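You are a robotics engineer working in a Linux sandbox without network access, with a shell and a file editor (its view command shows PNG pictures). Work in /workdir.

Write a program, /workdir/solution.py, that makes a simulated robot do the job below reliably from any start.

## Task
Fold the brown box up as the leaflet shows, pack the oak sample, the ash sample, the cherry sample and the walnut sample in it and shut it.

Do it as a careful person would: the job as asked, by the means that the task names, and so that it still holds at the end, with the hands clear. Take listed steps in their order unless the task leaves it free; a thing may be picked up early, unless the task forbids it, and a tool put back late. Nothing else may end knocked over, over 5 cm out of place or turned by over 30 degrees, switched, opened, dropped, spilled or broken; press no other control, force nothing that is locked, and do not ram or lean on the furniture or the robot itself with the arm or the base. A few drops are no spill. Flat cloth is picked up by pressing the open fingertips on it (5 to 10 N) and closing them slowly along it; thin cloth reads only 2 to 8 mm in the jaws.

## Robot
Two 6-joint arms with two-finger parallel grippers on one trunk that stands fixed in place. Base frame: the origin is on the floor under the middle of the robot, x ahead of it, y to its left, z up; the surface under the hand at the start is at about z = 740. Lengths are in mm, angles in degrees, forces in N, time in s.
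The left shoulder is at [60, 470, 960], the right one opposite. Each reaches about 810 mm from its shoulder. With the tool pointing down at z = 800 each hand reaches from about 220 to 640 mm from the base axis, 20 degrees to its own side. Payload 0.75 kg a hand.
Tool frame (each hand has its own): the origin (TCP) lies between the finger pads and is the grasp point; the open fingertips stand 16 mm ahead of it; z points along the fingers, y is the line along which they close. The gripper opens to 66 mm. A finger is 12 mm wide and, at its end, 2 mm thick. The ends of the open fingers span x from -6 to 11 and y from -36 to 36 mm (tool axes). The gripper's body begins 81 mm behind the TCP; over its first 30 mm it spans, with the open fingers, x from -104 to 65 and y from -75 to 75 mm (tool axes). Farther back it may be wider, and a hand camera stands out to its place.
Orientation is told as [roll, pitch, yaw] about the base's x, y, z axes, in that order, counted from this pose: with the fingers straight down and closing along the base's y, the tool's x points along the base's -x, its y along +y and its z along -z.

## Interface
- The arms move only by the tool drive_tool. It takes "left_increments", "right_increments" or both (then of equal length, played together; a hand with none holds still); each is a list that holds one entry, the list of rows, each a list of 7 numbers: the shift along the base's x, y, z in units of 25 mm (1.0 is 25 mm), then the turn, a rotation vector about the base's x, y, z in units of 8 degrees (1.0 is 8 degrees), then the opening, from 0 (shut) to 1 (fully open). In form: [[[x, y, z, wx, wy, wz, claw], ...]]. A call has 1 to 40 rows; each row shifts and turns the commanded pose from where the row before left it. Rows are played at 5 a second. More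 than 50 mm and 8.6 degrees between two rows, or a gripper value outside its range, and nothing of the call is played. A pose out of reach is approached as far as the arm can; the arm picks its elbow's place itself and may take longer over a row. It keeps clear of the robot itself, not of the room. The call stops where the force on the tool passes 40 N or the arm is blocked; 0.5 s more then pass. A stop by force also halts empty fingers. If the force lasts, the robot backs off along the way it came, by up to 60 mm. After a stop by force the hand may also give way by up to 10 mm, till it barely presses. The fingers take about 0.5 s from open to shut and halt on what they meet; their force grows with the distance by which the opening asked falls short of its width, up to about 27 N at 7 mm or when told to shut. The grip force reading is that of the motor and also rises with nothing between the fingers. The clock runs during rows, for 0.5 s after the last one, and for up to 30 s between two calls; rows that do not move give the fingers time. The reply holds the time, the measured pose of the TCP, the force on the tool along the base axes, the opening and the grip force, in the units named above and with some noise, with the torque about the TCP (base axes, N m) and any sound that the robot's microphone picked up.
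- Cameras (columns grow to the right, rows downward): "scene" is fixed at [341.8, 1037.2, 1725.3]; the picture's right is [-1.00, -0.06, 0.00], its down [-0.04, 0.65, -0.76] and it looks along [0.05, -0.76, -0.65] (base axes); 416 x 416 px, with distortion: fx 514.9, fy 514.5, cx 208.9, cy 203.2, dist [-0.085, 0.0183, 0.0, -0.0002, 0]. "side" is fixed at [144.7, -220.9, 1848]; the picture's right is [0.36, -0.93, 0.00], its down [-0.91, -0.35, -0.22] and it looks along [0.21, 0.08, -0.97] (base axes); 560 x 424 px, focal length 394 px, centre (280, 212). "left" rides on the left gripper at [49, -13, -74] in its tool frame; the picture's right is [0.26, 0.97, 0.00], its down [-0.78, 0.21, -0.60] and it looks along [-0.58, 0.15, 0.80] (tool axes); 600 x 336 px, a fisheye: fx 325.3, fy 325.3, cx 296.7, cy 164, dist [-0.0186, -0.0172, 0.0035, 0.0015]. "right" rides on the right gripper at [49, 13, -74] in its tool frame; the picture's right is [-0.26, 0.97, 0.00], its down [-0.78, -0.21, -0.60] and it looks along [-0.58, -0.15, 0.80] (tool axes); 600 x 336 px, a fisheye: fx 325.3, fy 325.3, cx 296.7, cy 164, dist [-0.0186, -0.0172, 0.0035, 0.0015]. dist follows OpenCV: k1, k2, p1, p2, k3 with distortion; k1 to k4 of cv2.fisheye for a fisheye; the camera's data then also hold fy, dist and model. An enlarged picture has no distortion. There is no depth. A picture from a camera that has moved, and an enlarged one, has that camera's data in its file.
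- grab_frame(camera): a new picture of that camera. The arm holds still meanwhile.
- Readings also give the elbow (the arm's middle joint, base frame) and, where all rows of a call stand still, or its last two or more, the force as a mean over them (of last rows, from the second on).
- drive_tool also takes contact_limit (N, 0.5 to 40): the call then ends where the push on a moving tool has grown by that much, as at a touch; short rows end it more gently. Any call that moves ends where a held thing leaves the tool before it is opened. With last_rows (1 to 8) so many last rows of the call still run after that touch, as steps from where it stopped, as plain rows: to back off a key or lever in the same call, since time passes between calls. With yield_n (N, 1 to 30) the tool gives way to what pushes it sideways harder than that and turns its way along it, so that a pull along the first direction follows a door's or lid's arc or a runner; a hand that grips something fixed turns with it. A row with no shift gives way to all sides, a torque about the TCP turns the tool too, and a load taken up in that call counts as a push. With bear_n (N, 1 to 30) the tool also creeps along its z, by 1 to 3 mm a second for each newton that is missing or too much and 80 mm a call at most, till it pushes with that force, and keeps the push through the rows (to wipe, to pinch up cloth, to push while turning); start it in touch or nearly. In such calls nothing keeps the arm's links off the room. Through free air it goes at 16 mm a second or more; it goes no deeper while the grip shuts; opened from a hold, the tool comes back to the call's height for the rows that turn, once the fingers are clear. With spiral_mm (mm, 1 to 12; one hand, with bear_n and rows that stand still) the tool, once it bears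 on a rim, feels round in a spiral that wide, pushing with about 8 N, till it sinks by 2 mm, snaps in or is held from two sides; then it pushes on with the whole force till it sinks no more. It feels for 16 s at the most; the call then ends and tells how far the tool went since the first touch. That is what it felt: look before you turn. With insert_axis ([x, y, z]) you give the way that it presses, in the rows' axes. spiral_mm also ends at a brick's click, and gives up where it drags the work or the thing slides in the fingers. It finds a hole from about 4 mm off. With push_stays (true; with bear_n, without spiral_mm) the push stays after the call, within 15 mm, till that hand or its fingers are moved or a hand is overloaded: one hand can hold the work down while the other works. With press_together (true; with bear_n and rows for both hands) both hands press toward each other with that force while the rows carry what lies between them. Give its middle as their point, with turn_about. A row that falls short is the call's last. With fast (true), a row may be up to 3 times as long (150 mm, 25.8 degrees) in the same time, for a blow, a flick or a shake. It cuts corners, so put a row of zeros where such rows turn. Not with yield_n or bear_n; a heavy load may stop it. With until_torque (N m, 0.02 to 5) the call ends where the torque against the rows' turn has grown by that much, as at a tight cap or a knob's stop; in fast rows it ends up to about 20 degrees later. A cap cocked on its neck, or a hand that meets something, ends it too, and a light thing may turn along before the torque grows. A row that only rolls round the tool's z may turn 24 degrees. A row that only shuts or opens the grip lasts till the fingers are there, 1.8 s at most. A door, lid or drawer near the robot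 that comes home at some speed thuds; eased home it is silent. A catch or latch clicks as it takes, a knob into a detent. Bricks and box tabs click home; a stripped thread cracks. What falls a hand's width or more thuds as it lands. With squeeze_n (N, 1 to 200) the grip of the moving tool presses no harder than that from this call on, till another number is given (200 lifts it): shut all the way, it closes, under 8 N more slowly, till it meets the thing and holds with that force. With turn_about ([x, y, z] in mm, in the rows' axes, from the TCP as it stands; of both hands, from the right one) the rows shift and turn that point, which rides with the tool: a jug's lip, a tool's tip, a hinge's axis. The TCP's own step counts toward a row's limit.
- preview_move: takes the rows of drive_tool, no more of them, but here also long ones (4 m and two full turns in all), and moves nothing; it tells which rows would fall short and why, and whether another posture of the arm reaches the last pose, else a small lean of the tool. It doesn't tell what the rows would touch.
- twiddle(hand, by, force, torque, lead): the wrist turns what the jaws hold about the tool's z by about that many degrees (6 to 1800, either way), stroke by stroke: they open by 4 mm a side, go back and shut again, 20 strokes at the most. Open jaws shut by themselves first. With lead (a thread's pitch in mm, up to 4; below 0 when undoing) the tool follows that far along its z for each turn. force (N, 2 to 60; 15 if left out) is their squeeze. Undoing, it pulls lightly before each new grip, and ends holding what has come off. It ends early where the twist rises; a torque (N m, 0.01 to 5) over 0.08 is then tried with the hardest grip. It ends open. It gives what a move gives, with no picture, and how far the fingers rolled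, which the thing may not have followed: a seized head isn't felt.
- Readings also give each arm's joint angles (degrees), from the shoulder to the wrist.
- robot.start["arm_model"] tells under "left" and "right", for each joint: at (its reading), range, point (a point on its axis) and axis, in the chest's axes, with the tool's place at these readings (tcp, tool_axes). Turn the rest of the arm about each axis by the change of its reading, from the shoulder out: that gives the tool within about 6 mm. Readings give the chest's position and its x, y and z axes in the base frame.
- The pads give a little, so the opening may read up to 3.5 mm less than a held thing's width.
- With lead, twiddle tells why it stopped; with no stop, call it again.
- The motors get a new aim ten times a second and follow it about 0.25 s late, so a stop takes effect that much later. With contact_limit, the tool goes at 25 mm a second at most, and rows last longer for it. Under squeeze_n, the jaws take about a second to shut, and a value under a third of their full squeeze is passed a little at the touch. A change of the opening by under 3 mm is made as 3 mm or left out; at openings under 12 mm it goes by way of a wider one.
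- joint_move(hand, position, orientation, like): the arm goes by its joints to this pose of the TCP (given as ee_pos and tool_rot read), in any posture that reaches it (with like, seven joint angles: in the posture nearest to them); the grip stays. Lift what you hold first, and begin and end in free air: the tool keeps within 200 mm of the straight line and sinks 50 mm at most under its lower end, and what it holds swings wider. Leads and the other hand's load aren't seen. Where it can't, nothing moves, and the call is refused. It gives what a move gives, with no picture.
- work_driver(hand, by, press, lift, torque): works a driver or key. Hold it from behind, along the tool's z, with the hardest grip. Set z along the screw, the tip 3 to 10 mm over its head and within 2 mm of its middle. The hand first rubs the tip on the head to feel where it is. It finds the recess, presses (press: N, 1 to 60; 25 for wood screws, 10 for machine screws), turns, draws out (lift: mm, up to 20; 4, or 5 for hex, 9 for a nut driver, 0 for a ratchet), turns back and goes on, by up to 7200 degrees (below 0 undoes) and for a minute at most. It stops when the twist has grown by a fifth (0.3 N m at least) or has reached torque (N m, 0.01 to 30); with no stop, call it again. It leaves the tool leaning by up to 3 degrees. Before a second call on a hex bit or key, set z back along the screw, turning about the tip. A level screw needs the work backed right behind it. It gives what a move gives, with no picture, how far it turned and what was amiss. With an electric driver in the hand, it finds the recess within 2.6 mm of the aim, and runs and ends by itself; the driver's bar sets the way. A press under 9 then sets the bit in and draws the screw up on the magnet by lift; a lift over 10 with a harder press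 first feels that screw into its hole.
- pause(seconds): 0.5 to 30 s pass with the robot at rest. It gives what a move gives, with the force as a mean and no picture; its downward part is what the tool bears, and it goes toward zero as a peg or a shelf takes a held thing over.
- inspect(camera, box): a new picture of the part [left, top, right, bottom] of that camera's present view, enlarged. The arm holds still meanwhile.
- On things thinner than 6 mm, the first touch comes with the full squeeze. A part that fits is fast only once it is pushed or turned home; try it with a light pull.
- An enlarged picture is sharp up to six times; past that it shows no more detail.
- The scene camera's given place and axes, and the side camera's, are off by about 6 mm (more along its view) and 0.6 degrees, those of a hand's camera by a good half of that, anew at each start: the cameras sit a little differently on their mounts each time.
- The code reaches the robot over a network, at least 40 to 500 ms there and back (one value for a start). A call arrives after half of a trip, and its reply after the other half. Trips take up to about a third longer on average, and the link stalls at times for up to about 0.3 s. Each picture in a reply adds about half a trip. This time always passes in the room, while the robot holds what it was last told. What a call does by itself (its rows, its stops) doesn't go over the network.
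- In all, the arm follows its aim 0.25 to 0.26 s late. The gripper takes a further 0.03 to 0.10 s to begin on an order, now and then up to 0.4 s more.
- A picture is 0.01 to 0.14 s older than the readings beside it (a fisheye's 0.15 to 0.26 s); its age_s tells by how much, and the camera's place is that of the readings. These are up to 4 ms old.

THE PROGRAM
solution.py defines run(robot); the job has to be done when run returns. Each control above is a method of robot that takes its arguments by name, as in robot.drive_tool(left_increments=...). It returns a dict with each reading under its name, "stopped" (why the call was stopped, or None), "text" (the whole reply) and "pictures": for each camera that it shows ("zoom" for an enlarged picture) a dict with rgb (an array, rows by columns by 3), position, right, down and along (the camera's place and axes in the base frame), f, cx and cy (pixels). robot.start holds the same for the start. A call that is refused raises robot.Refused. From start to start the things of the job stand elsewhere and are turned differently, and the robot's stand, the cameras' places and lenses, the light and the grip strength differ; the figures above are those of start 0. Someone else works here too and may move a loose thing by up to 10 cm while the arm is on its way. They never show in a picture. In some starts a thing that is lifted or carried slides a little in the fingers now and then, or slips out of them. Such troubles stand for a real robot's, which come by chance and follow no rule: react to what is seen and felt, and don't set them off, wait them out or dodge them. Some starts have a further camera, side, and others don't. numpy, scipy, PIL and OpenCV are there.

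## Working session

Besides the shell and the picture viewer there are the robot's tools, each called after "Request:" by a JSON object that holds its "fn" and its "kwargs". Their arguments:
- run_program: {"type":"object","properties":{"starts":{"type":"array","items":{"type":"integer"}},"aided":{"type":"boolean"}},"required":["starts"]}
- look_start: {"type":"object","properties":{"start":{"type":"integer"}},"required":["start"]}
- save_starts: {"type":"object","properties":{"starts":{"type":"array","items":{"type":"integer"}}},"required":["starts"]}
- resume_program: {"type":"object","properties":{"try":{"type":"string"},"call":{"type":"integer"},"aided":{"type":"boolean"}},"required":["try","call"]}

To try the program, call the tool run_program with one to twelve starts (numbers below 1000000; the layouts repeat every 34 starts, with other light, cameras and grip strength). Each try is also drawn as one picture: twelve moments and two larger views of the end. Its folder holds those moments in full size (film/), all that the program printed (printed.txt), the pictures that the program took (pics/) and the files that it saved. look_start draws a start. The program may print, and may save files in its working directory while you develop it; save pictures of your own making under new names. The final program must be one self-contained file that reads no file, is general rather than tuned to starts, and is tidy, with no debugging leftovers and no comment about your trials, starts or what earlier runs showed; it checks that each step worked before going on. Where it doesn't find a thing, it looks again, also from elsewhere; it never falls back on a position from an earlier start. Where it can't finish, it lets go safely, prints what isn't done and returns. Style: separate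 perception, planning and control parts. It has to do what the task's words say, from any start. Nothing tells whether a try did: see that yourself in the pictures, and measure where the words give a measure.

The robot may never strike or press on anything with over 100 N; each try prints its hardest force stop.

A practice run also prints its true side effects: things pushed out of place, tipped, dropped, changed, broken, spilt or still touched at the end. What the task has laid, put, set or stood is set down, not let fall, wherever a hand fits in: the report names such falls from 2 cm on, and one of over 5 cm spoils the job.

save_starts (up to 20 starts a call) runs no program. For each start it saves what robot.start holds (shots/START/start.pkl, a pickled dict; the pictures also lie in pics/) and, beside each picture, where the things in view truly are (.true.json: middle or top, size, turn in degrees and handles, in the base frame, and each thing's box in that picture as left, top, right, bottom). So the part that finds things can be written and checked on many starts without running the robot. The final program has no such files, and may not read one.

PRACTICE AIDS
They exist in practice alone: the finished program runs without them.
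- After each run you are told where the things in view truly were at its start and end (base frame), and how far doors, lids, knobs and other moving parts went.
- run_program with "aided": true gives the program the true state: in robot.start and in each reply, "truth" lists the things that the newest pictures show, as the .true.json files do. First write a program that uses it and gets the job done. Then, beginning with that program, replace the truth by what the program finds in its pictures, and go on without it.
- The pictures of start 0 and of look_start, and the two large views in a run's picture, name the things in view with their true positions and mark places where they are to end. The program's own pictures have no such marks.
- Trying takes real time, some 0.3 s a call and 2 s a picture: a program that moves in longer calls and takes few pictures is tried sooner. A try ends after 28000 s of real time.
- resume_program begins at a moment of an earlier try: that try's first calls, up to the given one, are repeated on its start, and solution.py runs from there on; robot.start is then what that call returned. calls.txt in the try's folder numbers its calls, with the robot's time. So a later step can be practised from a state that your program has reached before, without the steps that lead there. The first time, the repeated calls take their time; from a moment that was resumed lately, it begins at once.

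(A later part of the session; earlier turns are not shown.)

```bash
cd /workdir; ls src; wc -l src/*; grep -n "def raise_back" -A75 src/*job*.py | head -200
```

```text
00_head.py
10_geometry.py
20_vision.py
30_samples.py
40_planning.py
50_control.py
60_job.py
   21 src/00_head.py
  183 src/10_geometry.py
  316 src/20_vision.py
  108 src/30_samples.py
  422 src/40_planning.py
  208 src/50_control.py
  756 src/60_job.py
 2014 total
611:    def raise_back(self):
612-        """Folds the back wall up against the ears, with the flap as a handle. Let go, it leans back half way."""
613-        if self.gape < 20:
614-            self.hold_lid()
615-            self.get_behind(self.aft, flap_fold(), 24, 54, 15)
616-            self.move(self.aft, lifting_aim(0, False), speed=0.6, rest=3, squeeze_n=200)
617-            self.hoist(vec(0, -45, 0), False, 89, 34, 1)
618-        self.rig.travel({self.fore: standing_by(self.fore.hand)})
619-
620-    def crease_lid(self, fold, top, dwell, stays):
621-        """Folds a wing or the flap, with the lid laid back on the table."""
622-        self.hold_lid()
623-        self.fold_up(self.aft, fold, 24, top, dwell, stays)
624-
625-    def lift_lid(self):
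626-        """Lifts the lid far enough for it to stay off the table; the box is held down by way of the samples."""
627-        rig, arm = self.rig, self.aft
628-        self.hold_lid()
629-        self.travel(arm, lifting_aim(0, True, 40, 70))
630-        self.scout.see_box(arm)
631-        self.move(arm, lifting_aim(0, True, 40))
632-        rig.settle(arm)
633-        rig.grip(arm, 0, squeeze_n=200)
634-        self.hoist(vec(0, -32, SAMPLE[2]), True, 56, 26, 3)
635-
636-    def lower_lid(self):
637-        """Gets two fingertips behind the lid, swings it over the box until its wings are inside, and keeps it there."""
638-        arm, start, bent = self.aft, max(self.gape - 16, 6.5), self.angles["lid"]
639-        steep, middle = max(start, 62), float(np.clip(102 + bent, 134, 149))
640-        if self.gape < 140:
641-            self.hold_roll()
642-        self.travel(arm, swinging_aim(start, bent).copy(shift=110 * Y if bent > BENT else 45 * opening_out(min(start + 8, 90))))
643-        self.move(arm, *[swinging_aim(angle, bent) for angle in np.linspace(start, steep, 8)], speed=1.2)
644-        self.move(arm, *[swinging_aim(angle, bent) for angle in np.linspace(steep, middle, 14)])
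645-        self.withdraw(self.fore, 0, -80, 60)
646-        self.move(arm, *[swinging_aim(angle, bent) for angle in np.linspace(middle, 155, 5)], speed=0.7)
647-        self.angles.update(back=88, lid=67)
648-        if arm.astray > 9:
649-            raise Trouble("the lid's wings do not go in")
650-
651-    def tuck_flap(self):
652-        """Takes the lid over, tucks its flap in behind the front wall and presses it home against a backstop."""
653-        rig, aft, fore = self.rig, self.aft, self.fore
654-        self.travel(fore, tucking_aim(25, 50, gap=25).copy(shift=vec(0, -70, 20)))
655-        self.move(fore, tucking_aim(25, 50, gap=25), tucking_aim(25, 50, gap=8))
656-        rig.settle(fore)
657-        self.move(fore, tucking_aim(25, 50), tucking_aim(22, 56), speed=0.7)
658-        if fore.astray > 12:
659-            raise Trouble("the fingers miss the flap")
660-        self.withdraw(aft, 0, 60, 10)
661-        self.move(aft, backstop_aim(112, 75), backstop_aim(108, 8), backstop_aim(95, 6), speed=1.3)
662-        rig.settle(aft)
663-        self.move(aft, backstop_aim(95, 0, 3), backstop_aim(95, 0, 14), speed=0.7)
664-        box = self.survey.box
665-        self.survey.unsettle(0, 0, box.shifted(box.R @ Y * ((box.inverse() @ (aft.tool @ aft.aim.at))[1] - 94.5)))
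666-        self.move(fore, tucking_aim(21, 66), tucking_aim(19.5, 78), tucking_aim(19, 90), speed=0.6)
667-        fore.anchor()
668-        self.move(fore, tucking_aim(18, 103), speed=0.6)
669-        self.move(fore, tucking_aim(13, 101, 26), speed=0.5)
670-        self.move(fore, tucking_aim(8, 95, 17), speed=0.5)
671-        self.move(fore, tucking_aim(6, 45, 12), tucking_aim(0, 0, 9).copy(push=-4 * Z), speed=0.6, rest=25)
672-        self.move(fore, tucking_aim(0, 0, 9, gap=5), tucking_aim(0, 0, 9, gap=70))
673-        self.move(aft, backstop_aim(95, 0), backstop_aim(110, 10), backstop_aim(130, 120), speed=1.5)
674-
675-    def shut(self):
676-        self.see_lid()
677-        if self.gape < 176:
678-            self.lower_lid()
679-            self.tuck_flap()
680-            self.see_lid()
681-        if self.gape < 176:
682-            raise Trouble("the lid does not stay shut")
683-
684-    def check_wings(self):
685-        """A wing that has not gone in would stick out from under the shut lid."""
686-        view = self.see_lid()
```

```bash
cd /workdir; sed -n 1,612p src/60_job.py
```

```text
# ======================================================================================
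# The job
# ======================================================================================

class Scout:
    """Moves the cameras about and keeps track of the box and the samples."""

    def __init__(self, rig):
        self.rig, self.survey = rig, rig.survey
        self.cameras = [name for name in ("scene", "side") if name in rig.robot.start["pictures"]]
        self.samples, self.chart, self.fixed = {}, None, None
        self.overviews = 0

    def arm_at(self, point):
        return self.rig.arms["left" if point[1] > 0 else "right"]

    @property
    def fore(self):
        """The arm at the box's front."""
        return self.arm_at(-self.survey.box.R[:, 1])

    @property
    def aft(self):
        """The arm at the box's lid."""
        return self.arm_at(self.survey.box.R[:, 1])

    def look_at(self, points, distance, **turns):
        """Each hand takes a picture of the point on its side."""
        goals = {}
        for point in points:
            arm = self.arm_at(point)
            height = clearance(self.survey.box, self.survey.angles, point, point, 30) - 30
            goals[arm] = viewing(point, facing(arm.hand, point, **turns), distance + height)
        self.rig.travel(goals)
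        return [self.rig.look(arm.hand) for arm in goals]

    def overview(self):
        """Pictures of both ends of the table, from other places each time, and from the fixed cameras."""
        views, aside = [], (0, 60, -60)[self.overviews % 3]
        self.overviews += 1
        for x, y, lean in ((540, 330 + aside, 0), (400, 480 - aside / 2, -15)):
            views += self.look_at([vec(x, y, TABLE_Z), vec(x, -y, TABLE_Z)], 330, lean=lean)
        return views + [self.rig.look(name) for name in self.cameras]

    def ends(self):
        """Points near the two ends of the box, one for each hand to look at."""
        ends = sorted(self.survey.box @ [(0, 220, 0), (0, -110, 0)], key=lambda point: -point[1])
        return [np.clip(ends[0], (340, 150, 0), (400, 300, 1e3)), np.clip(ends[1], (340, -300, 0), (400, -150, 1e3))]

    def explore(self):
        """Finds the blank and the samples, and learns from the blank how far the arms' readings are off."""
        self.survey.forget()
        views = [self.rig.look(name) for name in self.cameras] + self.look_at(self.ends(), 300, lean=-15)
        self.survey.unsettle(25, 5, find_blank(views))
        misfits = sum(not self.survey.absorb(view) for view in views)
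        for distance, lean, tilt, spin in ((260, 0, -20, -75), (260, 0, 20, 75), (280, -25, -25, 0)):
            for view in self.look_at(self.ends(), distance, lean=lean, tilt=tilt, spin=spin):
                misfits += not self.survey.absorb(view) or self.survey.missing(view) > ASKEW
                views.append(view)
        if misfits > 2:
            raise Trouble("the pictures of the blank do not agree")
        chart = Chart(views + self.overview(), self.survey)
        blocks = chart.blocks()
        if len(blocks) < 4:
            raise Trouble("not all samples are to be seen")
        self.chart, self.samples = chart, chart.named(blocks[:4])
        movable = chart.covered(work_zone(self.survey.box, self.survey.box)[:-1] + self.outlines())
        bare = cv2.morphologyEx(np.uint8(chart.bare), cv2.MORPH_CLOSE, np.ones((5, 5))) > 0
        self.fixed = ~bare & (chart.room(movable) > 20)

    def outlines(self, but=None):
        return [pose @ SAMPLE_CORNERS for name, pose in self.samples.items() if name != but]

    def check_box(self, arm):
        """Makes sure that the box has not been moved, from where the hand is. Gives the picture."""
        view, survey = self.rig.look(arm.hand), self.survey
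        if survey.missing(view) > ASKEW and distance(survey.seek([view, self.rig.look("scene")], survey.angles), survey.box) > 25:
            raise Trouble("the box has moved")
        return view

    def see_box(self, arm, surely=False):
        """Measures the box's place anew, from where the hand is. Gives the picture.

        From close by, too little of the outline may show; then the last place stands, unless it is needed surely.
        """
        view = self.check_box(arm)
        if not self.survey.follow(view) and surely:
            raise Trouble("the box is not where it was")
        return view

    def find_box(self):
        """Measures the box's place with both hands, also where it has moved far or a part has sprung back."""
        survey, angles = self.survey, self.survey.angles
        shapes = lid_shapes(angles) if "back" in angles else FRONT_SHAPES if 13 < angles.get("front", 0) < 80 else []
        for lean in (-10, -22):
            views = self.look_at(self.ends(), 280, lean=lean)
            if shapes or max(survey.missing(view) for view in views) > ASKEW:
                survey.relocate(views + [self.rig.look("scene")], shapes)
            survey.unsettle(10, 3)
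            if sum(survey.absorb(view) for view in views):
                return
        raise Trouble("the box is not to be seen")

    def stand_over(self):
        """Brings the fore hand's camera over the box, and the other hand away."""
        self.rig.travel({self.aft: standing_by(self.aft.hand)})
        self.rig.travel({self.fore: viewing(vec(0, 0, 0), upright(-Y), 300).placed(self.survey.box)})

    def look_inside(self):
        """Poses of the samples in the box."""
        self.stand_over()
        view = self.see_box(self.fore)
        return samples_in_box(view, self.survey.camera(view), self.survey.box)

    def search(self):
        """Looks all over the table for the samples that are not packed yet."""
        blocks = Chart(self.overview(), self.survey).blocks(0.55)
        gaps = [[np.linalg.norm(block.p - pose.p) for block in blocks] for pose in self.samples.values()]
        names = list(self.samples)
        for i, j in zip(*linear_sum_assignment(np.square(gaps))):
            self.samples[names[i]] = blocks[j]

    def see_sample(self, name):
        """Hovers over a sample and measures its pose. Gives the arm that did."""
        for _ in range(4):
            guess = self.samples[name]
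            arm = self.arm_at(guess.p)
            self.rig.travel({arm: sample_view(arm.hand, guess)})
            view = self.rig.look(arm.hand)
            others = [pose for other, pose in self.samples.items() if other != name]
            blocks = [block for block in Chart([view], self.survey).blocks(0.5)
                      if all(np.linalg.norm(block.p - other.p) > 35 for other in others)]
            block = min(blocks, key=lambda block: np.linalg.norm(block.p - guess.p), default=None)
            pose = block and np.linalg.norm(block.p - guess.p) < 160 and fit_sample(view, self.survey.camera(view), block)
            if not pose:
                self.search()
                continue
            self.samples[name] = pose
            if np.linalg.norm(pose.p - guess.p) < 25 and abs(wrap(2 * (pose.yaw - guess.yaw))) < 50:
                return arm
        raise Trouble(f"the {name} sample is not to be seen")


class Packer:
    """Handles the samples."""

    SLOTS = [(x, y, CARD) for x in (31, -31) for y in (46, -32)]

    def __init__(self, rig, scout):
        self.rig, self.scout, self.survey = rig, scout, rig.survey
        self.filled, self.fallen = [], False

    def is_on(self, pose, slot, within):
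        return np.linalg.norm(self.survey.box @ slot - pose.p) < within

    def slide(self, arm, name):
        """Slides a sample to where the hand can take it."""
        scout, box = self.scout, self.survey.box
        blocked = scout.fixed | scout.chart.covered(scout.outlines(name) + work_zone(box, box)[:-1])
        aims = slide_into_reach(scout.chart, arm.hand, scout.samples[name], blocked)
        if self.rig.slide({arm: aims}, 60):
            scout.samples[name] = scout.samples[name].shifted(aims[-1].tool.p - aims[0].tool.p)

    def reach_for(self, name):
        """Hovers over a sample, having slid it into reach if need be. Gives the arm and its grip."""
        for _ in range(4):
            arm = self.scout.see_sample(name)
            aim = gripping_aim(arm.hand, self.scout.samples[name])
            if aim:
                return arm, aim
            self.slide(arm, name)
        raise Trouble(f"the {name} sample does not come into reach")

    def reach_in(self, name):
        """The arm and its grip for a sample that has fallen into the box, or None if there is none."""
        scout = self.scout
        for pose in scout.look_inside():
            if not any(self.is_on(pose, slot, 20) for slot in self.filled):
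                aim = gripping_aim(scout.fore.hand, pose, NARROW)
                if not aim:
                    raise Trouble(f"the {name} sample has fallen where it cannot be gripped")
                scout.samples[name] = pose
                return scout.fore, aim
        self.rig.travel({scout.fore: standing_by(scout.fore.hand)})
        return None

    def take(self, name):
        """Grips a sample. Gives the arm."""
        rig = self.rig
        for _ in range(4):
            arm, aim = self.fallen and self.reach_in(name) or self.reach_for(name)
            rig.travel({arm: aim.copy(shift=80 * Z)}, 80)
            rig.move(arm, aim.copy(shift=24 * Z), speed=1.5)
            rig.settle(arm)
            rig.move(arm, aim)
            if arm.astray < 8:
                rig.grip(arm, 0, squeeze_n=200)
                if arm.loaded:
                    return arm
                rig.grip(arm, OPENING)
            rig.lift(arm, 40)
        raise Trouble(f"the {name} sample cannot be gripped")

    def set_down(self, arm, aim):
        rig = self.rig
        rig.settle(arm, carrying=True)
        rig.move(arm, aim.copy(opening=0, shift=4 * Z), aim.copy(opening=0, push=-5 * Z), speed=0.7, carrying=True)
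        if arm.astray > 12:
            raise Trouble("something is in the sample's way")
        if not arm.loaded:
            raise Slipped("a sample slipped from the fingers")
        rig.grip(arm, NARROW)
        rig.lift(arm, 55)

    def put(self, arm, name, place):
        """Sets the held sample down on the table."""
        aim = gripping_aim(arm.hand, place, 0)
        self.rig.travel({arm: aim.copy(shift=30 * Z)}, 38, carrying=True)
        self.set_down(arm, aim)
        self.scout.samples[name] = place

    def shift(self, name, carry):
        """Takes a sample and has it carried somewhere. If that fails, the sample goes back to where it was."""
        for _ in range(4):
            arm = self.take(name)
            try:
                self.rig.move(arm, arm.aim.copy(shift=30 * Z), carrying=True, rest=0)
                return carry(arm, name)
            except Slipped:
                tool, survey = arm.tool, self.survey
                self.fallen = bool(survey.angles) and clearance(survey.box, survey.angles, tool.p, tool.p, 0) > 0
                if not self.fallen:
                    self.scout.samples[name] = on_table(*tool.p[:2], tool.yaw)
                self.rig.grip(arm, NARROW)
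            except Trouble:
                if arm.loaded:
                    self.put(arm, name, self.scout.samples[name])
                raise
        raise Trouble(f"the {name} sample keeps slipping")

    def make_room(self):
        """Brings all samples within reach and out of the blank's way."""
        scout, chart, box = self.scout, self.scout.chart, self.survey.box
        zone = chart.covered(work_zone(box, working_place(box)))

        def park(arm, name):
            taken = scout.fixed | zone | chart.covered(scout.outlines(name))
            self.put(arm, name, parking_place(chart, arm.hand, scout.samples[name], taken))

        for name in scout.samples:
            if not gripping_aim(scout.arm_at(scout.samples[name].p).hand, scout.samples[name]):
                self.reach_for(name)
            if chart.room(zone)[chart.covered([scout.samples[name] @ SAMPLE_CORNERS])].min() < 28:
                self.shift(name, park)

    def stow(self, arm, name):
        """Carries the held sample into the box and sets it down on the free place nearest to that arm's end."""
        rig, box = self.rig, self.survey.box
        end = np.sign((box.inverse() @ SHOULDER[arm.hand])[1])
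        slot = max((slot for slot in self.SLOTS if slot not in self.filled), key=lambda slot: end * slot[1])
        aim = fingertip(slot + 8 * Z, leaning(upright(end * Y), end * Y, GRIP_LEAN), 0).placed(box)
        height = clearance(box, self.survey.angles, arm.tool.p, box @ slot, 85)
        entry = [aim.copy(shift=box.R @ vec(0, 170, height - 11))] if end > 0 else []
        entry.append(aim.copy(shift=70 * Z))
        rig.travel({arm: entry[0]}, 80, carrying=True)
        self.scout.check_box(arm)
        rig.move(arm, *entry[1:], aim.copy(shift=28 * Z), carrying=True)
        self.set_down(arm, aim)
        self.filled.append(slot)
        self.fallen = False
        del self.scout.samples[name]
        rig.move(arm, *[aim.copy(opening=OPENING) for aim in reversed(entry)], speed=1.5)
        rig.travel({arm: standing_by(arm.hand)})

    def pack(self, name):
        if name in self.scout.samples:
            self.shift(name, self.stow)

    def count(self):
        """Counts the samples in the box. One that is not there after all is looked for on the table and packed."""
        scout = self.scout
        inside = scout.look_inside()
        if len(inside) < len(self.SLOTS):
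            self.filled = [slot for slot in self.SLOTS if any(self.is_on(pose, slot, 30) for pose in inside)]
            blocks = Chart(scout.overview(), self.survey).blocks()[:len(self.SLOTS) - len(inside)]
            scout.samples = {f"{word} stray": block for word, block in zip(("first", "second", "third", "fourth"), blocks)}
            for name in list(scout.samples):
                self.pack(name)
            if len(inside) + len(blocks) < len(self.SLOTS):
                print(f"Only {len(inside) + len(blocks)} samples are to be seen, though each was set down in the box.")


class Folder:
    """Folds the box. The fore hand works at its front, the aft hand at its lid; one holds while the other folds."""

    def __init__(self, rig, scout):
        self.rig, self.scout, self.survey = rig, scout, rig.survey
        self.angles, self.laid_out = self.survey.angles, False

    @property
    def fore(self):
        return self.scout.fore

    @property
    def aft(self):
        return self.scout.aft

    def move(self, arm, *aims, **options):
        """Like the rig's, with the aims in the box's frame."""
        self.rig.move(arm, *[aim.placed(self.survey.box) for aim in aims], **options)

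    def travel(self, arm, aim):
        self.rig.travel({arm: aim.placed(self.survey.box)})

    def withdraw(self, arm, *by):
        free = arm.aim.copy(push=(0, 0, 0))
        self.rig.move(arm, free, free.copy(shift=self.survey.box.R @ by), speed=1.5, rest=0)
< truncated lines 320-329 >
...         self.move(arm, aim.copy(push=(0, 0, 0), shift=22 * Z), speed=1.5)
            arm.anchor()
            self.move(arm, aim.copy(push=(0, 0, 0), shift=3 * Z))
            self.rig.settle(arm)
            if arm.astray > 11:
                raise Trouble("something is in the holding hand's way")
            self.move(arm, aim.copy(push=aim.push / 2))
            more = np.clip((36 - np.linalg.norm(arm.force)) / np.linalg.norm(aim.push), 0, 0.5)
            self.move(arm, aim.copy(push=(0.5 + more) * aim.push))
        self.rig.ease(arm, most)

    def hold_floor(self, most=33):
        self.hold(self.aft, pressing(vec(0, 72, 0), Y, 42, 20), most)

    def hold_roll(self):
        self.hold(self.fore, pressing(vec(0, -88, WALL), -Y, 45, 15))

    def hold_lid(self):
        """Presses the lid flat on the table. Once the back wall is creased, the samples' weight keeps the box down."""
        self.hold(self.fore, pressing(vec(0, 160, 0), -Y, 38, 21).copy(opening=OPENING), above=110)
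        self.angles.update(back=0, lid=0)

    def confirm(self, name, seen, least):
        """A crease has to keep at least this angle once it is let go."""
        if seen < least:
            self.angles[name] = seen
            raise Trouble(f"the {name} stays at only {seen} degrees")

    def drag(self, frames):
        """Drags the box through these frames with a fingertip of each hand."""
        self.rig.slide({self.fore: dragging_aims(self.fore.hand, frames, (-30,) if self.angles else (-80, -50)),
                        self.aft: dragging_aims(self.aft.hand, frames, (270, 230, 200))})

    def tow(self, frames):
        """Takes the box through these frames by its locked front."""
        rig, arm, grip = self.rig, self.fore, pinching_aim(30, 0, 0)
        self.travel(arm, grip.copy(opening=40, shift=45 * Z))
        self.move(arm, grip.copy(opening=40), grip, squeeze_n=200)
        rig.play({arm: [grip.placed(frame) for frame in frames]}, rest=2)
        rig.grip(arm, 40)
        rig.lift(arm, 45)

    def in_place(self, slack):
        """Whether the box is at the working place, with so many millimetres more of slack."""
        box = self.survey.box
        place = working_place(box)
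        return np.linalg.norm(box.p - place.p) < 8 + slack and abs(wrap(box.yaw - place.yaw)) < 2.5 + slack / 4

    def lay_out(self, slack=0):
        """Brings the box to the working place, aiming beyond that as far as it has been seen to lag."""
        last, gain = None, 1.0
        for tries in range(slack, slack + 8):
            self.scout.find_box()
            if self.in_place(tries):
                self.laid_out = True
                return
            box = self.survey.box
            place = working_place(box)
            way = vec(*(place.p - box.p)[:2], 3 * wrap(place.yaw - box.yaw))
            if last is not None:
                gain = np.clip(gain / max(1 - way @ last / (last @ last), 0.3), 1, 1 + 50 / np.linalg.norm(way))
            last = way
            frames = [between(box, place, gain * t) for t in (0, *eased(2.1 + gain * distance(box, place) / 13))]
            (self.tow if self.angles.get("front", 0) > 80 else self.drag)(frames)
            self.survey.unsettle(10, 3, place)
        raise Trouble("the box does not come to its place")

    def nip(self, arm, fold, top, firm=None):
        """Gets a flat panel off the table: pinches it between its crease and its edge and rolls the hand.

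        Beyond the firm angle the pinch is light, which makes the nearer of two close creases give.
        """
        rig, level = self.rig, -3.5

        def roll(start, end, inward, **options):
            self.move(arm, *[fold.nip(angle, max(arm.width + 2, fold.width), press=press, inward=inward).copy(opening=shut)
                             for angle in np.linspace(start, end, 7)], rest=2, **options)

        self.travel(arm, fold.nip(level, fold.span, lift=40, out=7))
        for squeeze in (13, 16, 12, 18):
            self.scout.see_box(arm)
            self.move(arm, fold.nip(level, fold.span, lift=4, out=7))
            rig.settle(arm)
            self.move(arm, fold.nip(level, fold.span, out=7, press=6),
                      fold.nip(level, fold.span, out=-1, press=6, inward=6), speed=0.6)
            press, shut = np.clip(41 - np.linalg.norm(arm.force), 14, 22), fold.width - 10
            self.move(arm, fold.nip(level, fold.span, press=press, inward=8), rest=0)
            rig.grip(arm, shut, rest=0, squeeze_n=squeeze)
            roll(level, firm or top, 8, speed=0.3)
            if firm:
                roll(firm, top, 4.5, speed=0.9, squeeze_n=7)
            if arm.width > fold.width - 4:
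                self.move(arm, fold.nip(top, OPENING, press=6), fold.nip(top / 2, OPENING, press=6),
                          fold.nip(0, OPENING, press=3), fold.nip(0, OPENING, lift=2), rest=0)
                return
            rig.lift(arm, 20)
            self.move(arm, fold.nip(level, fold.span, lift=40, out=7))
        raise Trouble(f"the {fold.name} does not come off the table")

    def get_behind(self, arm, fold, nip, top, stays):
        """Gets a fingertip under a panel, after a nip if it lies flat, and raises it to an angle."""
        if self.angles.get(fold.name, 0) < 25:
            self.nip(arm, fold, nip)
        else:
            self.travel(arm, fold.foot(6).copy(shift=70 * Z))
        self.angles[fold.name] = stays
        self.move(arm, fold.foot(6), fold.foot(6, 5), fold.foot(-2, 5, 6), speed=0.6)
        self.move(arm, *[fold.behind(angle) for angle in np.linspace(12, top, 16)])

    def sweep(self, arm, fold, top, dwell):
        """Folds a raised panel well over, so that it keeps part of the angle."""
        arm.anchor()
        last = fold.behind(top).placed(self.survey.box)
        for shorts in ((18, 15, 12, 9, 6), (4,), (2,), (0,)):
            self.move(arm, *[fold.behind(top - short) for short in shorts], speed=0.5)
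            if (arm.tool.p - last.tool.p) @ unit(last.push) > 2.5:
                break
        self.rig.play({arm: [arm.aim]}, rest=5 * dwell)
        back = 0.6 * top - 12
        self.move(arm, *[fold.behind(angle, effort=max(0, angle - back - 15) / (top - back))
                         for angle in np.linspace(top, back, 8)], speed=1.3)
        self.rig.lift(arm, 55)

    def fold_up(self, arm, fold, nip, top, dwell, stays):
        """Folds a panel so that it stays at about an angle; twice, if it springs back too far."""
        for _ in range(2):
            self.get_behind(arm, fold, nip, top - 18, stays)
            self.sweep(arm, fold, top, dwell)
            self.withdraw(arm, *(15 * Z - 65 * fold.outward))
            self.angles[fold.name] = seen = self.survey.crease_angle(self.scout.see_box(arm, True), fold.name)
            if seen >= stays - 5:
                return
        self.confirm(fold.name, seen, stays - 12)

    def fold_ear(self, arm, name, side, end, top):
        self.travel(arm, ear_aim(side, end, -55).copy(shift=55 * Z))
        self.scout.see_box(arm)
        self.move(arm, *[ear_aim(side, end, angle) for angle in np.linspace(-55, top, 14)], speed=0.8, rest=20)
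        self.move(arm, *[ear_aim(side, end, angle, 0) for angle in np.linspace(top, 50, 6)],
                  ear_aim(side, end, 50, 0).copy(shift=50 * Z), speed=1.2)
        self.angles[name] = 0.59 * top
        self.confirm(name, self.survey.ear_angle(self.rig.look(arm.hand), name), 62)

    def raise_side(self, side):
        self.hold_floor()
        self.fold_up(self.fore, side_fold(side, -55), 27, 146, 5, 86)
        self.angles.update({end + TAG[side]: -12 for end in ("front ear", "back ear")})

    def fold_front_ear(self, side):
        self.hold_floor()
        self.fold_ear(self.fore, "front ear" + TAG[side], side, -1, 143 if side > 0 else 136)

    def right_sides(self):
        """Folding the ears has made the sides lean out again."""
        arm = self.fore
        self.hold_floor()
        for fold in (side_fold(-1, -20), side_fold(1, -20)):
            self.travel(arm, fold.behind(66, effort=0).copy(shift=30 * Z))
            self.move(arm, fold.behind(66, effort=0), fold.behind(80, effort=0), fold.behind(93, effort=0.5), speed=0.7, rest=3)
            self.move(arm, fold.behind(70, effort=0), fold.behind(70, effort=0).copy(shift=35 * Z))
            self.confirm(fold.name, self.survey.crease_angle(self.rig.look(arm.hand), fold.name), 72)

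    def curl_front(self):
        """Lifts the inner wall and bends the top's outer crease well over, while the front wall stays low."""
        rig, arm = self.rig, self.fore
        self.hold_floor()
        scoop = [fingertip(vec(0, y, z), at_front(35), OPENING, -Y, push)
                 for y, z, push in ((-204, 6, 0 * Z), (-204, 0, -3 * Z), (-191, 0, 3 * (Y - Z)))]
        if self.angles.get("top", 0) < 20:
            self.nip(arm, Fold("inner wall", vec(0, -148.5, 0), -Y, 48.1, 170, at_front(0), 12), 29, firm=8)
        else:
            self.travel(arm, scoop[0].copy(shift=70 * Z))
        self.angles.update(front=13, top=60, inner=12)
        self.move(arm, *scoop, speed=0.6)
        self.move(arm, scooping_aim(5, 9, 8, 1), scooping_aim(20, 12, 10, 1.5), scooping_aim(36, 13, 10, 1.5), speed=0.6)
        self.move(arm, scooping_aim(22, 8, 6), scooping_aim(12, 4, 4), scooping_aim(10, 4, 4, gap=22))
        rig.lift(arm, 45)
        behind = leading_aim(14, 5, 5, 20, gap=12)
        self.move(arm, behind.copy(shift=45 * Z), behind, squeeze_n=200)
        rig.settle(arm)
        self.move(arm, leading_aim(14, 5, 5, 20, (1, 0)), leading_aim(25, 10, 9, 20, (2.5, 0)),
                  leading_aim(33, 18, 15, 20, (3, -1.5)), leading_aim(36, 30, 20, 30, (2.5, -1.5)), speed=0.5)
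        self.move(arm, leading_aim(39, 44, 21, 40, (2, -1.5)), leading_aim(43, 56, 21, 50, (1.5, -2)), speed=0.5)
        self.move(arm, curling_aim(30, 58, 26, 4), curling_aim(18, 70, 26, 4), speed=0.5)
        self.move(arm, curling_aim(17, 88, 24, 4), speed=0.4)
        self.move(arm, curling_aim(15, 100, 22, 4), speed=0.4, rest=5)
        self.move(arm, curling_aim(15, 75, 16, 1), curling_aim(15, 58, 12, 0, gap=8), speed=0.6)
        rig.lift(arm, 75)
        self.confirm("top", self.survey.crease_angle(rig.look(arm.hand), "top"), 45)

    def pinch_roll(self):
        """Squeezes the inner wall against the front wall, rocking the hand so that the tabs find their slots."""
        rig, arm = self.rig, self.fore
        for _ in range(3):
            self.move(arm, pinching_aim(11, 24, -7), speed=0.7, rest=0, squeeze_n=200)
            self.move(arm, pinching_aim(11, 0, -7), rest=2)
            self.move(arm, pinching_aim(12, 0, 9), speed=0.5, rest=2)
            if arm.width < 11:
                break
        self.move(arm, pinching_aim(12, 0, 8, 15), pinching_aim(11, 0, -7, 19), speed=0.5, rest=4)
        self.move(arm, pinching_aim(11, 0, -7), pinching_aim(11, 18, -7), speed=0.7)
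        rig.grip(arm, 35)
        rig.lift(arm, 60)

    def see_front(self):
        """Measures the front wall's angle."""
        self.travel(self.fore, viewing(vec(0, -110, 30), at_front(0), 210))
        self.angles.update(self.survey.fitting([self.rig.look(self.fore.hand)], FRONT_SHAPES)[0])
        return self.angles["front"]

    def roll_front(self):
        """Raises the front wall and rolls the inner wall over the ears, into the box."""
        rig, arm = self.rig, self.fore
        self.hold_floor(25)
        if self.angles["front"] > 13 and self.see_front() > 80:
            return
        low, self.angles["front"], rig.clicks = self.angles["front"], 45, 0
        first = raising_aim(low, 0, gap=14)
        self.travel(arm, first.copy(shift=vec(0, -25, 80)))
        self.move(arm, first.copy(shift=vec(0, -12, 18)), first.copy(shift=3 * Z))
        rig.settle(arm)
        for angles in ((13, 22, 32, 42), (52, 62), (70, 78), (86,)):
            self.move(arm, *[raising_aim(max(angle, low)) for angle in angles], speed=0.5)
        for way in ((56, 14, 0, 9, 43), (60, 15, 1), (75, 20, 5), (72, 36, 7),
                    (70, 50, 7), (70, 65, 6), (72, 80, 4), (74, 95, 3)):
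            self.move(arm, folding_aim(*way), speed=0.5)
        self.pinch_roll()
        self.confirm("front", self.see_front(), 80)

    def lock_front(self):
        """Presses the roll down until both tabs have clicked into their slots."""
        rig, arm = self.rig, self.fore
        self.hold_floor(25)
        above = fingertip(vec(0, -86.5, 62), upright(-Y), OPENING)
        astride = pinching_aim(14, 50, 0).copy(shift=-10 * Y)
        for again in (False, True, True):
            if again:
                self.travel(arm, astride.copy(shift=56 * Z))
                self.move(arm, astride)
                self.pinch_roll()
            self.travel(arm, above)
            rig.settle(arm)
            for press in (8, 16, 21, 25):
                self.move(arm, above.copy(shift=-9 * Z, push=-press * Z), rest=2)
                if np.linalg.norm(arm.force) > 28:
                    break
            rig.lift(arm, 40)
            if rig.clicks >= 2:
                break
        else:
            self.confirm("front", self.see_front(), 80)
            print("The front stands, but not both of its tabs were heard to click.")
        self.angles.update({name + tag: 89.5 for name in ("side", "front ear") for tag in "+-"})

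    def fold_back_ear(self, side):
        self.hold_roll()
        self.fold_ear(self.aft, "back ear" + TAG[side], side, 1, 143)

    @property
    def gape(self):
        """How far the lid has come up from the table and over the box."""
        return self.angles.get("back", 0) + self.angles.get("lid", 0)

    def see_lid(self):
        """Measures the lid's angle and the box's place, with both hands off it. Gives the picture from above."""
        self.scout.stand_over()
        views = [self.rig.look(name) for name in (self.fore.hand, *self.scout.cameras)]
        shapes = self.survey.fitting(views, lid_shapes(self.angles))
        self.angles.update(shapes[len(shapes) // 2])
        return self.scout.see_box(self.fore, True)

    def hoist(self, spot, folded, top, stays, dwell):
        """Lifts the lid by the flap in the jaws, with the box held down at a spot, and lets it go where it stays."""
        arm, aim = self.aft, partial(lifting_aim, folded=folded)
        self.hold(self.fore, pressing(spot, -Y, 10, 14))
        self.angles["back"] = stays
        self.move(arm, *[aim(angle) for angle in np.linspace(0, top, 12)], rest=5 * dwell)
        self.move(arm, *[aim(angle) for angle in np.linspace(top, stays, 6)], speed=1.3, rest=0)
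        self.move(arm, aim(stays, opening=50), aim(stays, opening=50, gap=45))
        self.see_lid()
        self.confirm("back", self.angles["back"], 0.6 * stays)

    def raise_back(self):
        """Folds the back wall up against the ears, with the flap as a handle. Let go, it leans back half way."""
```

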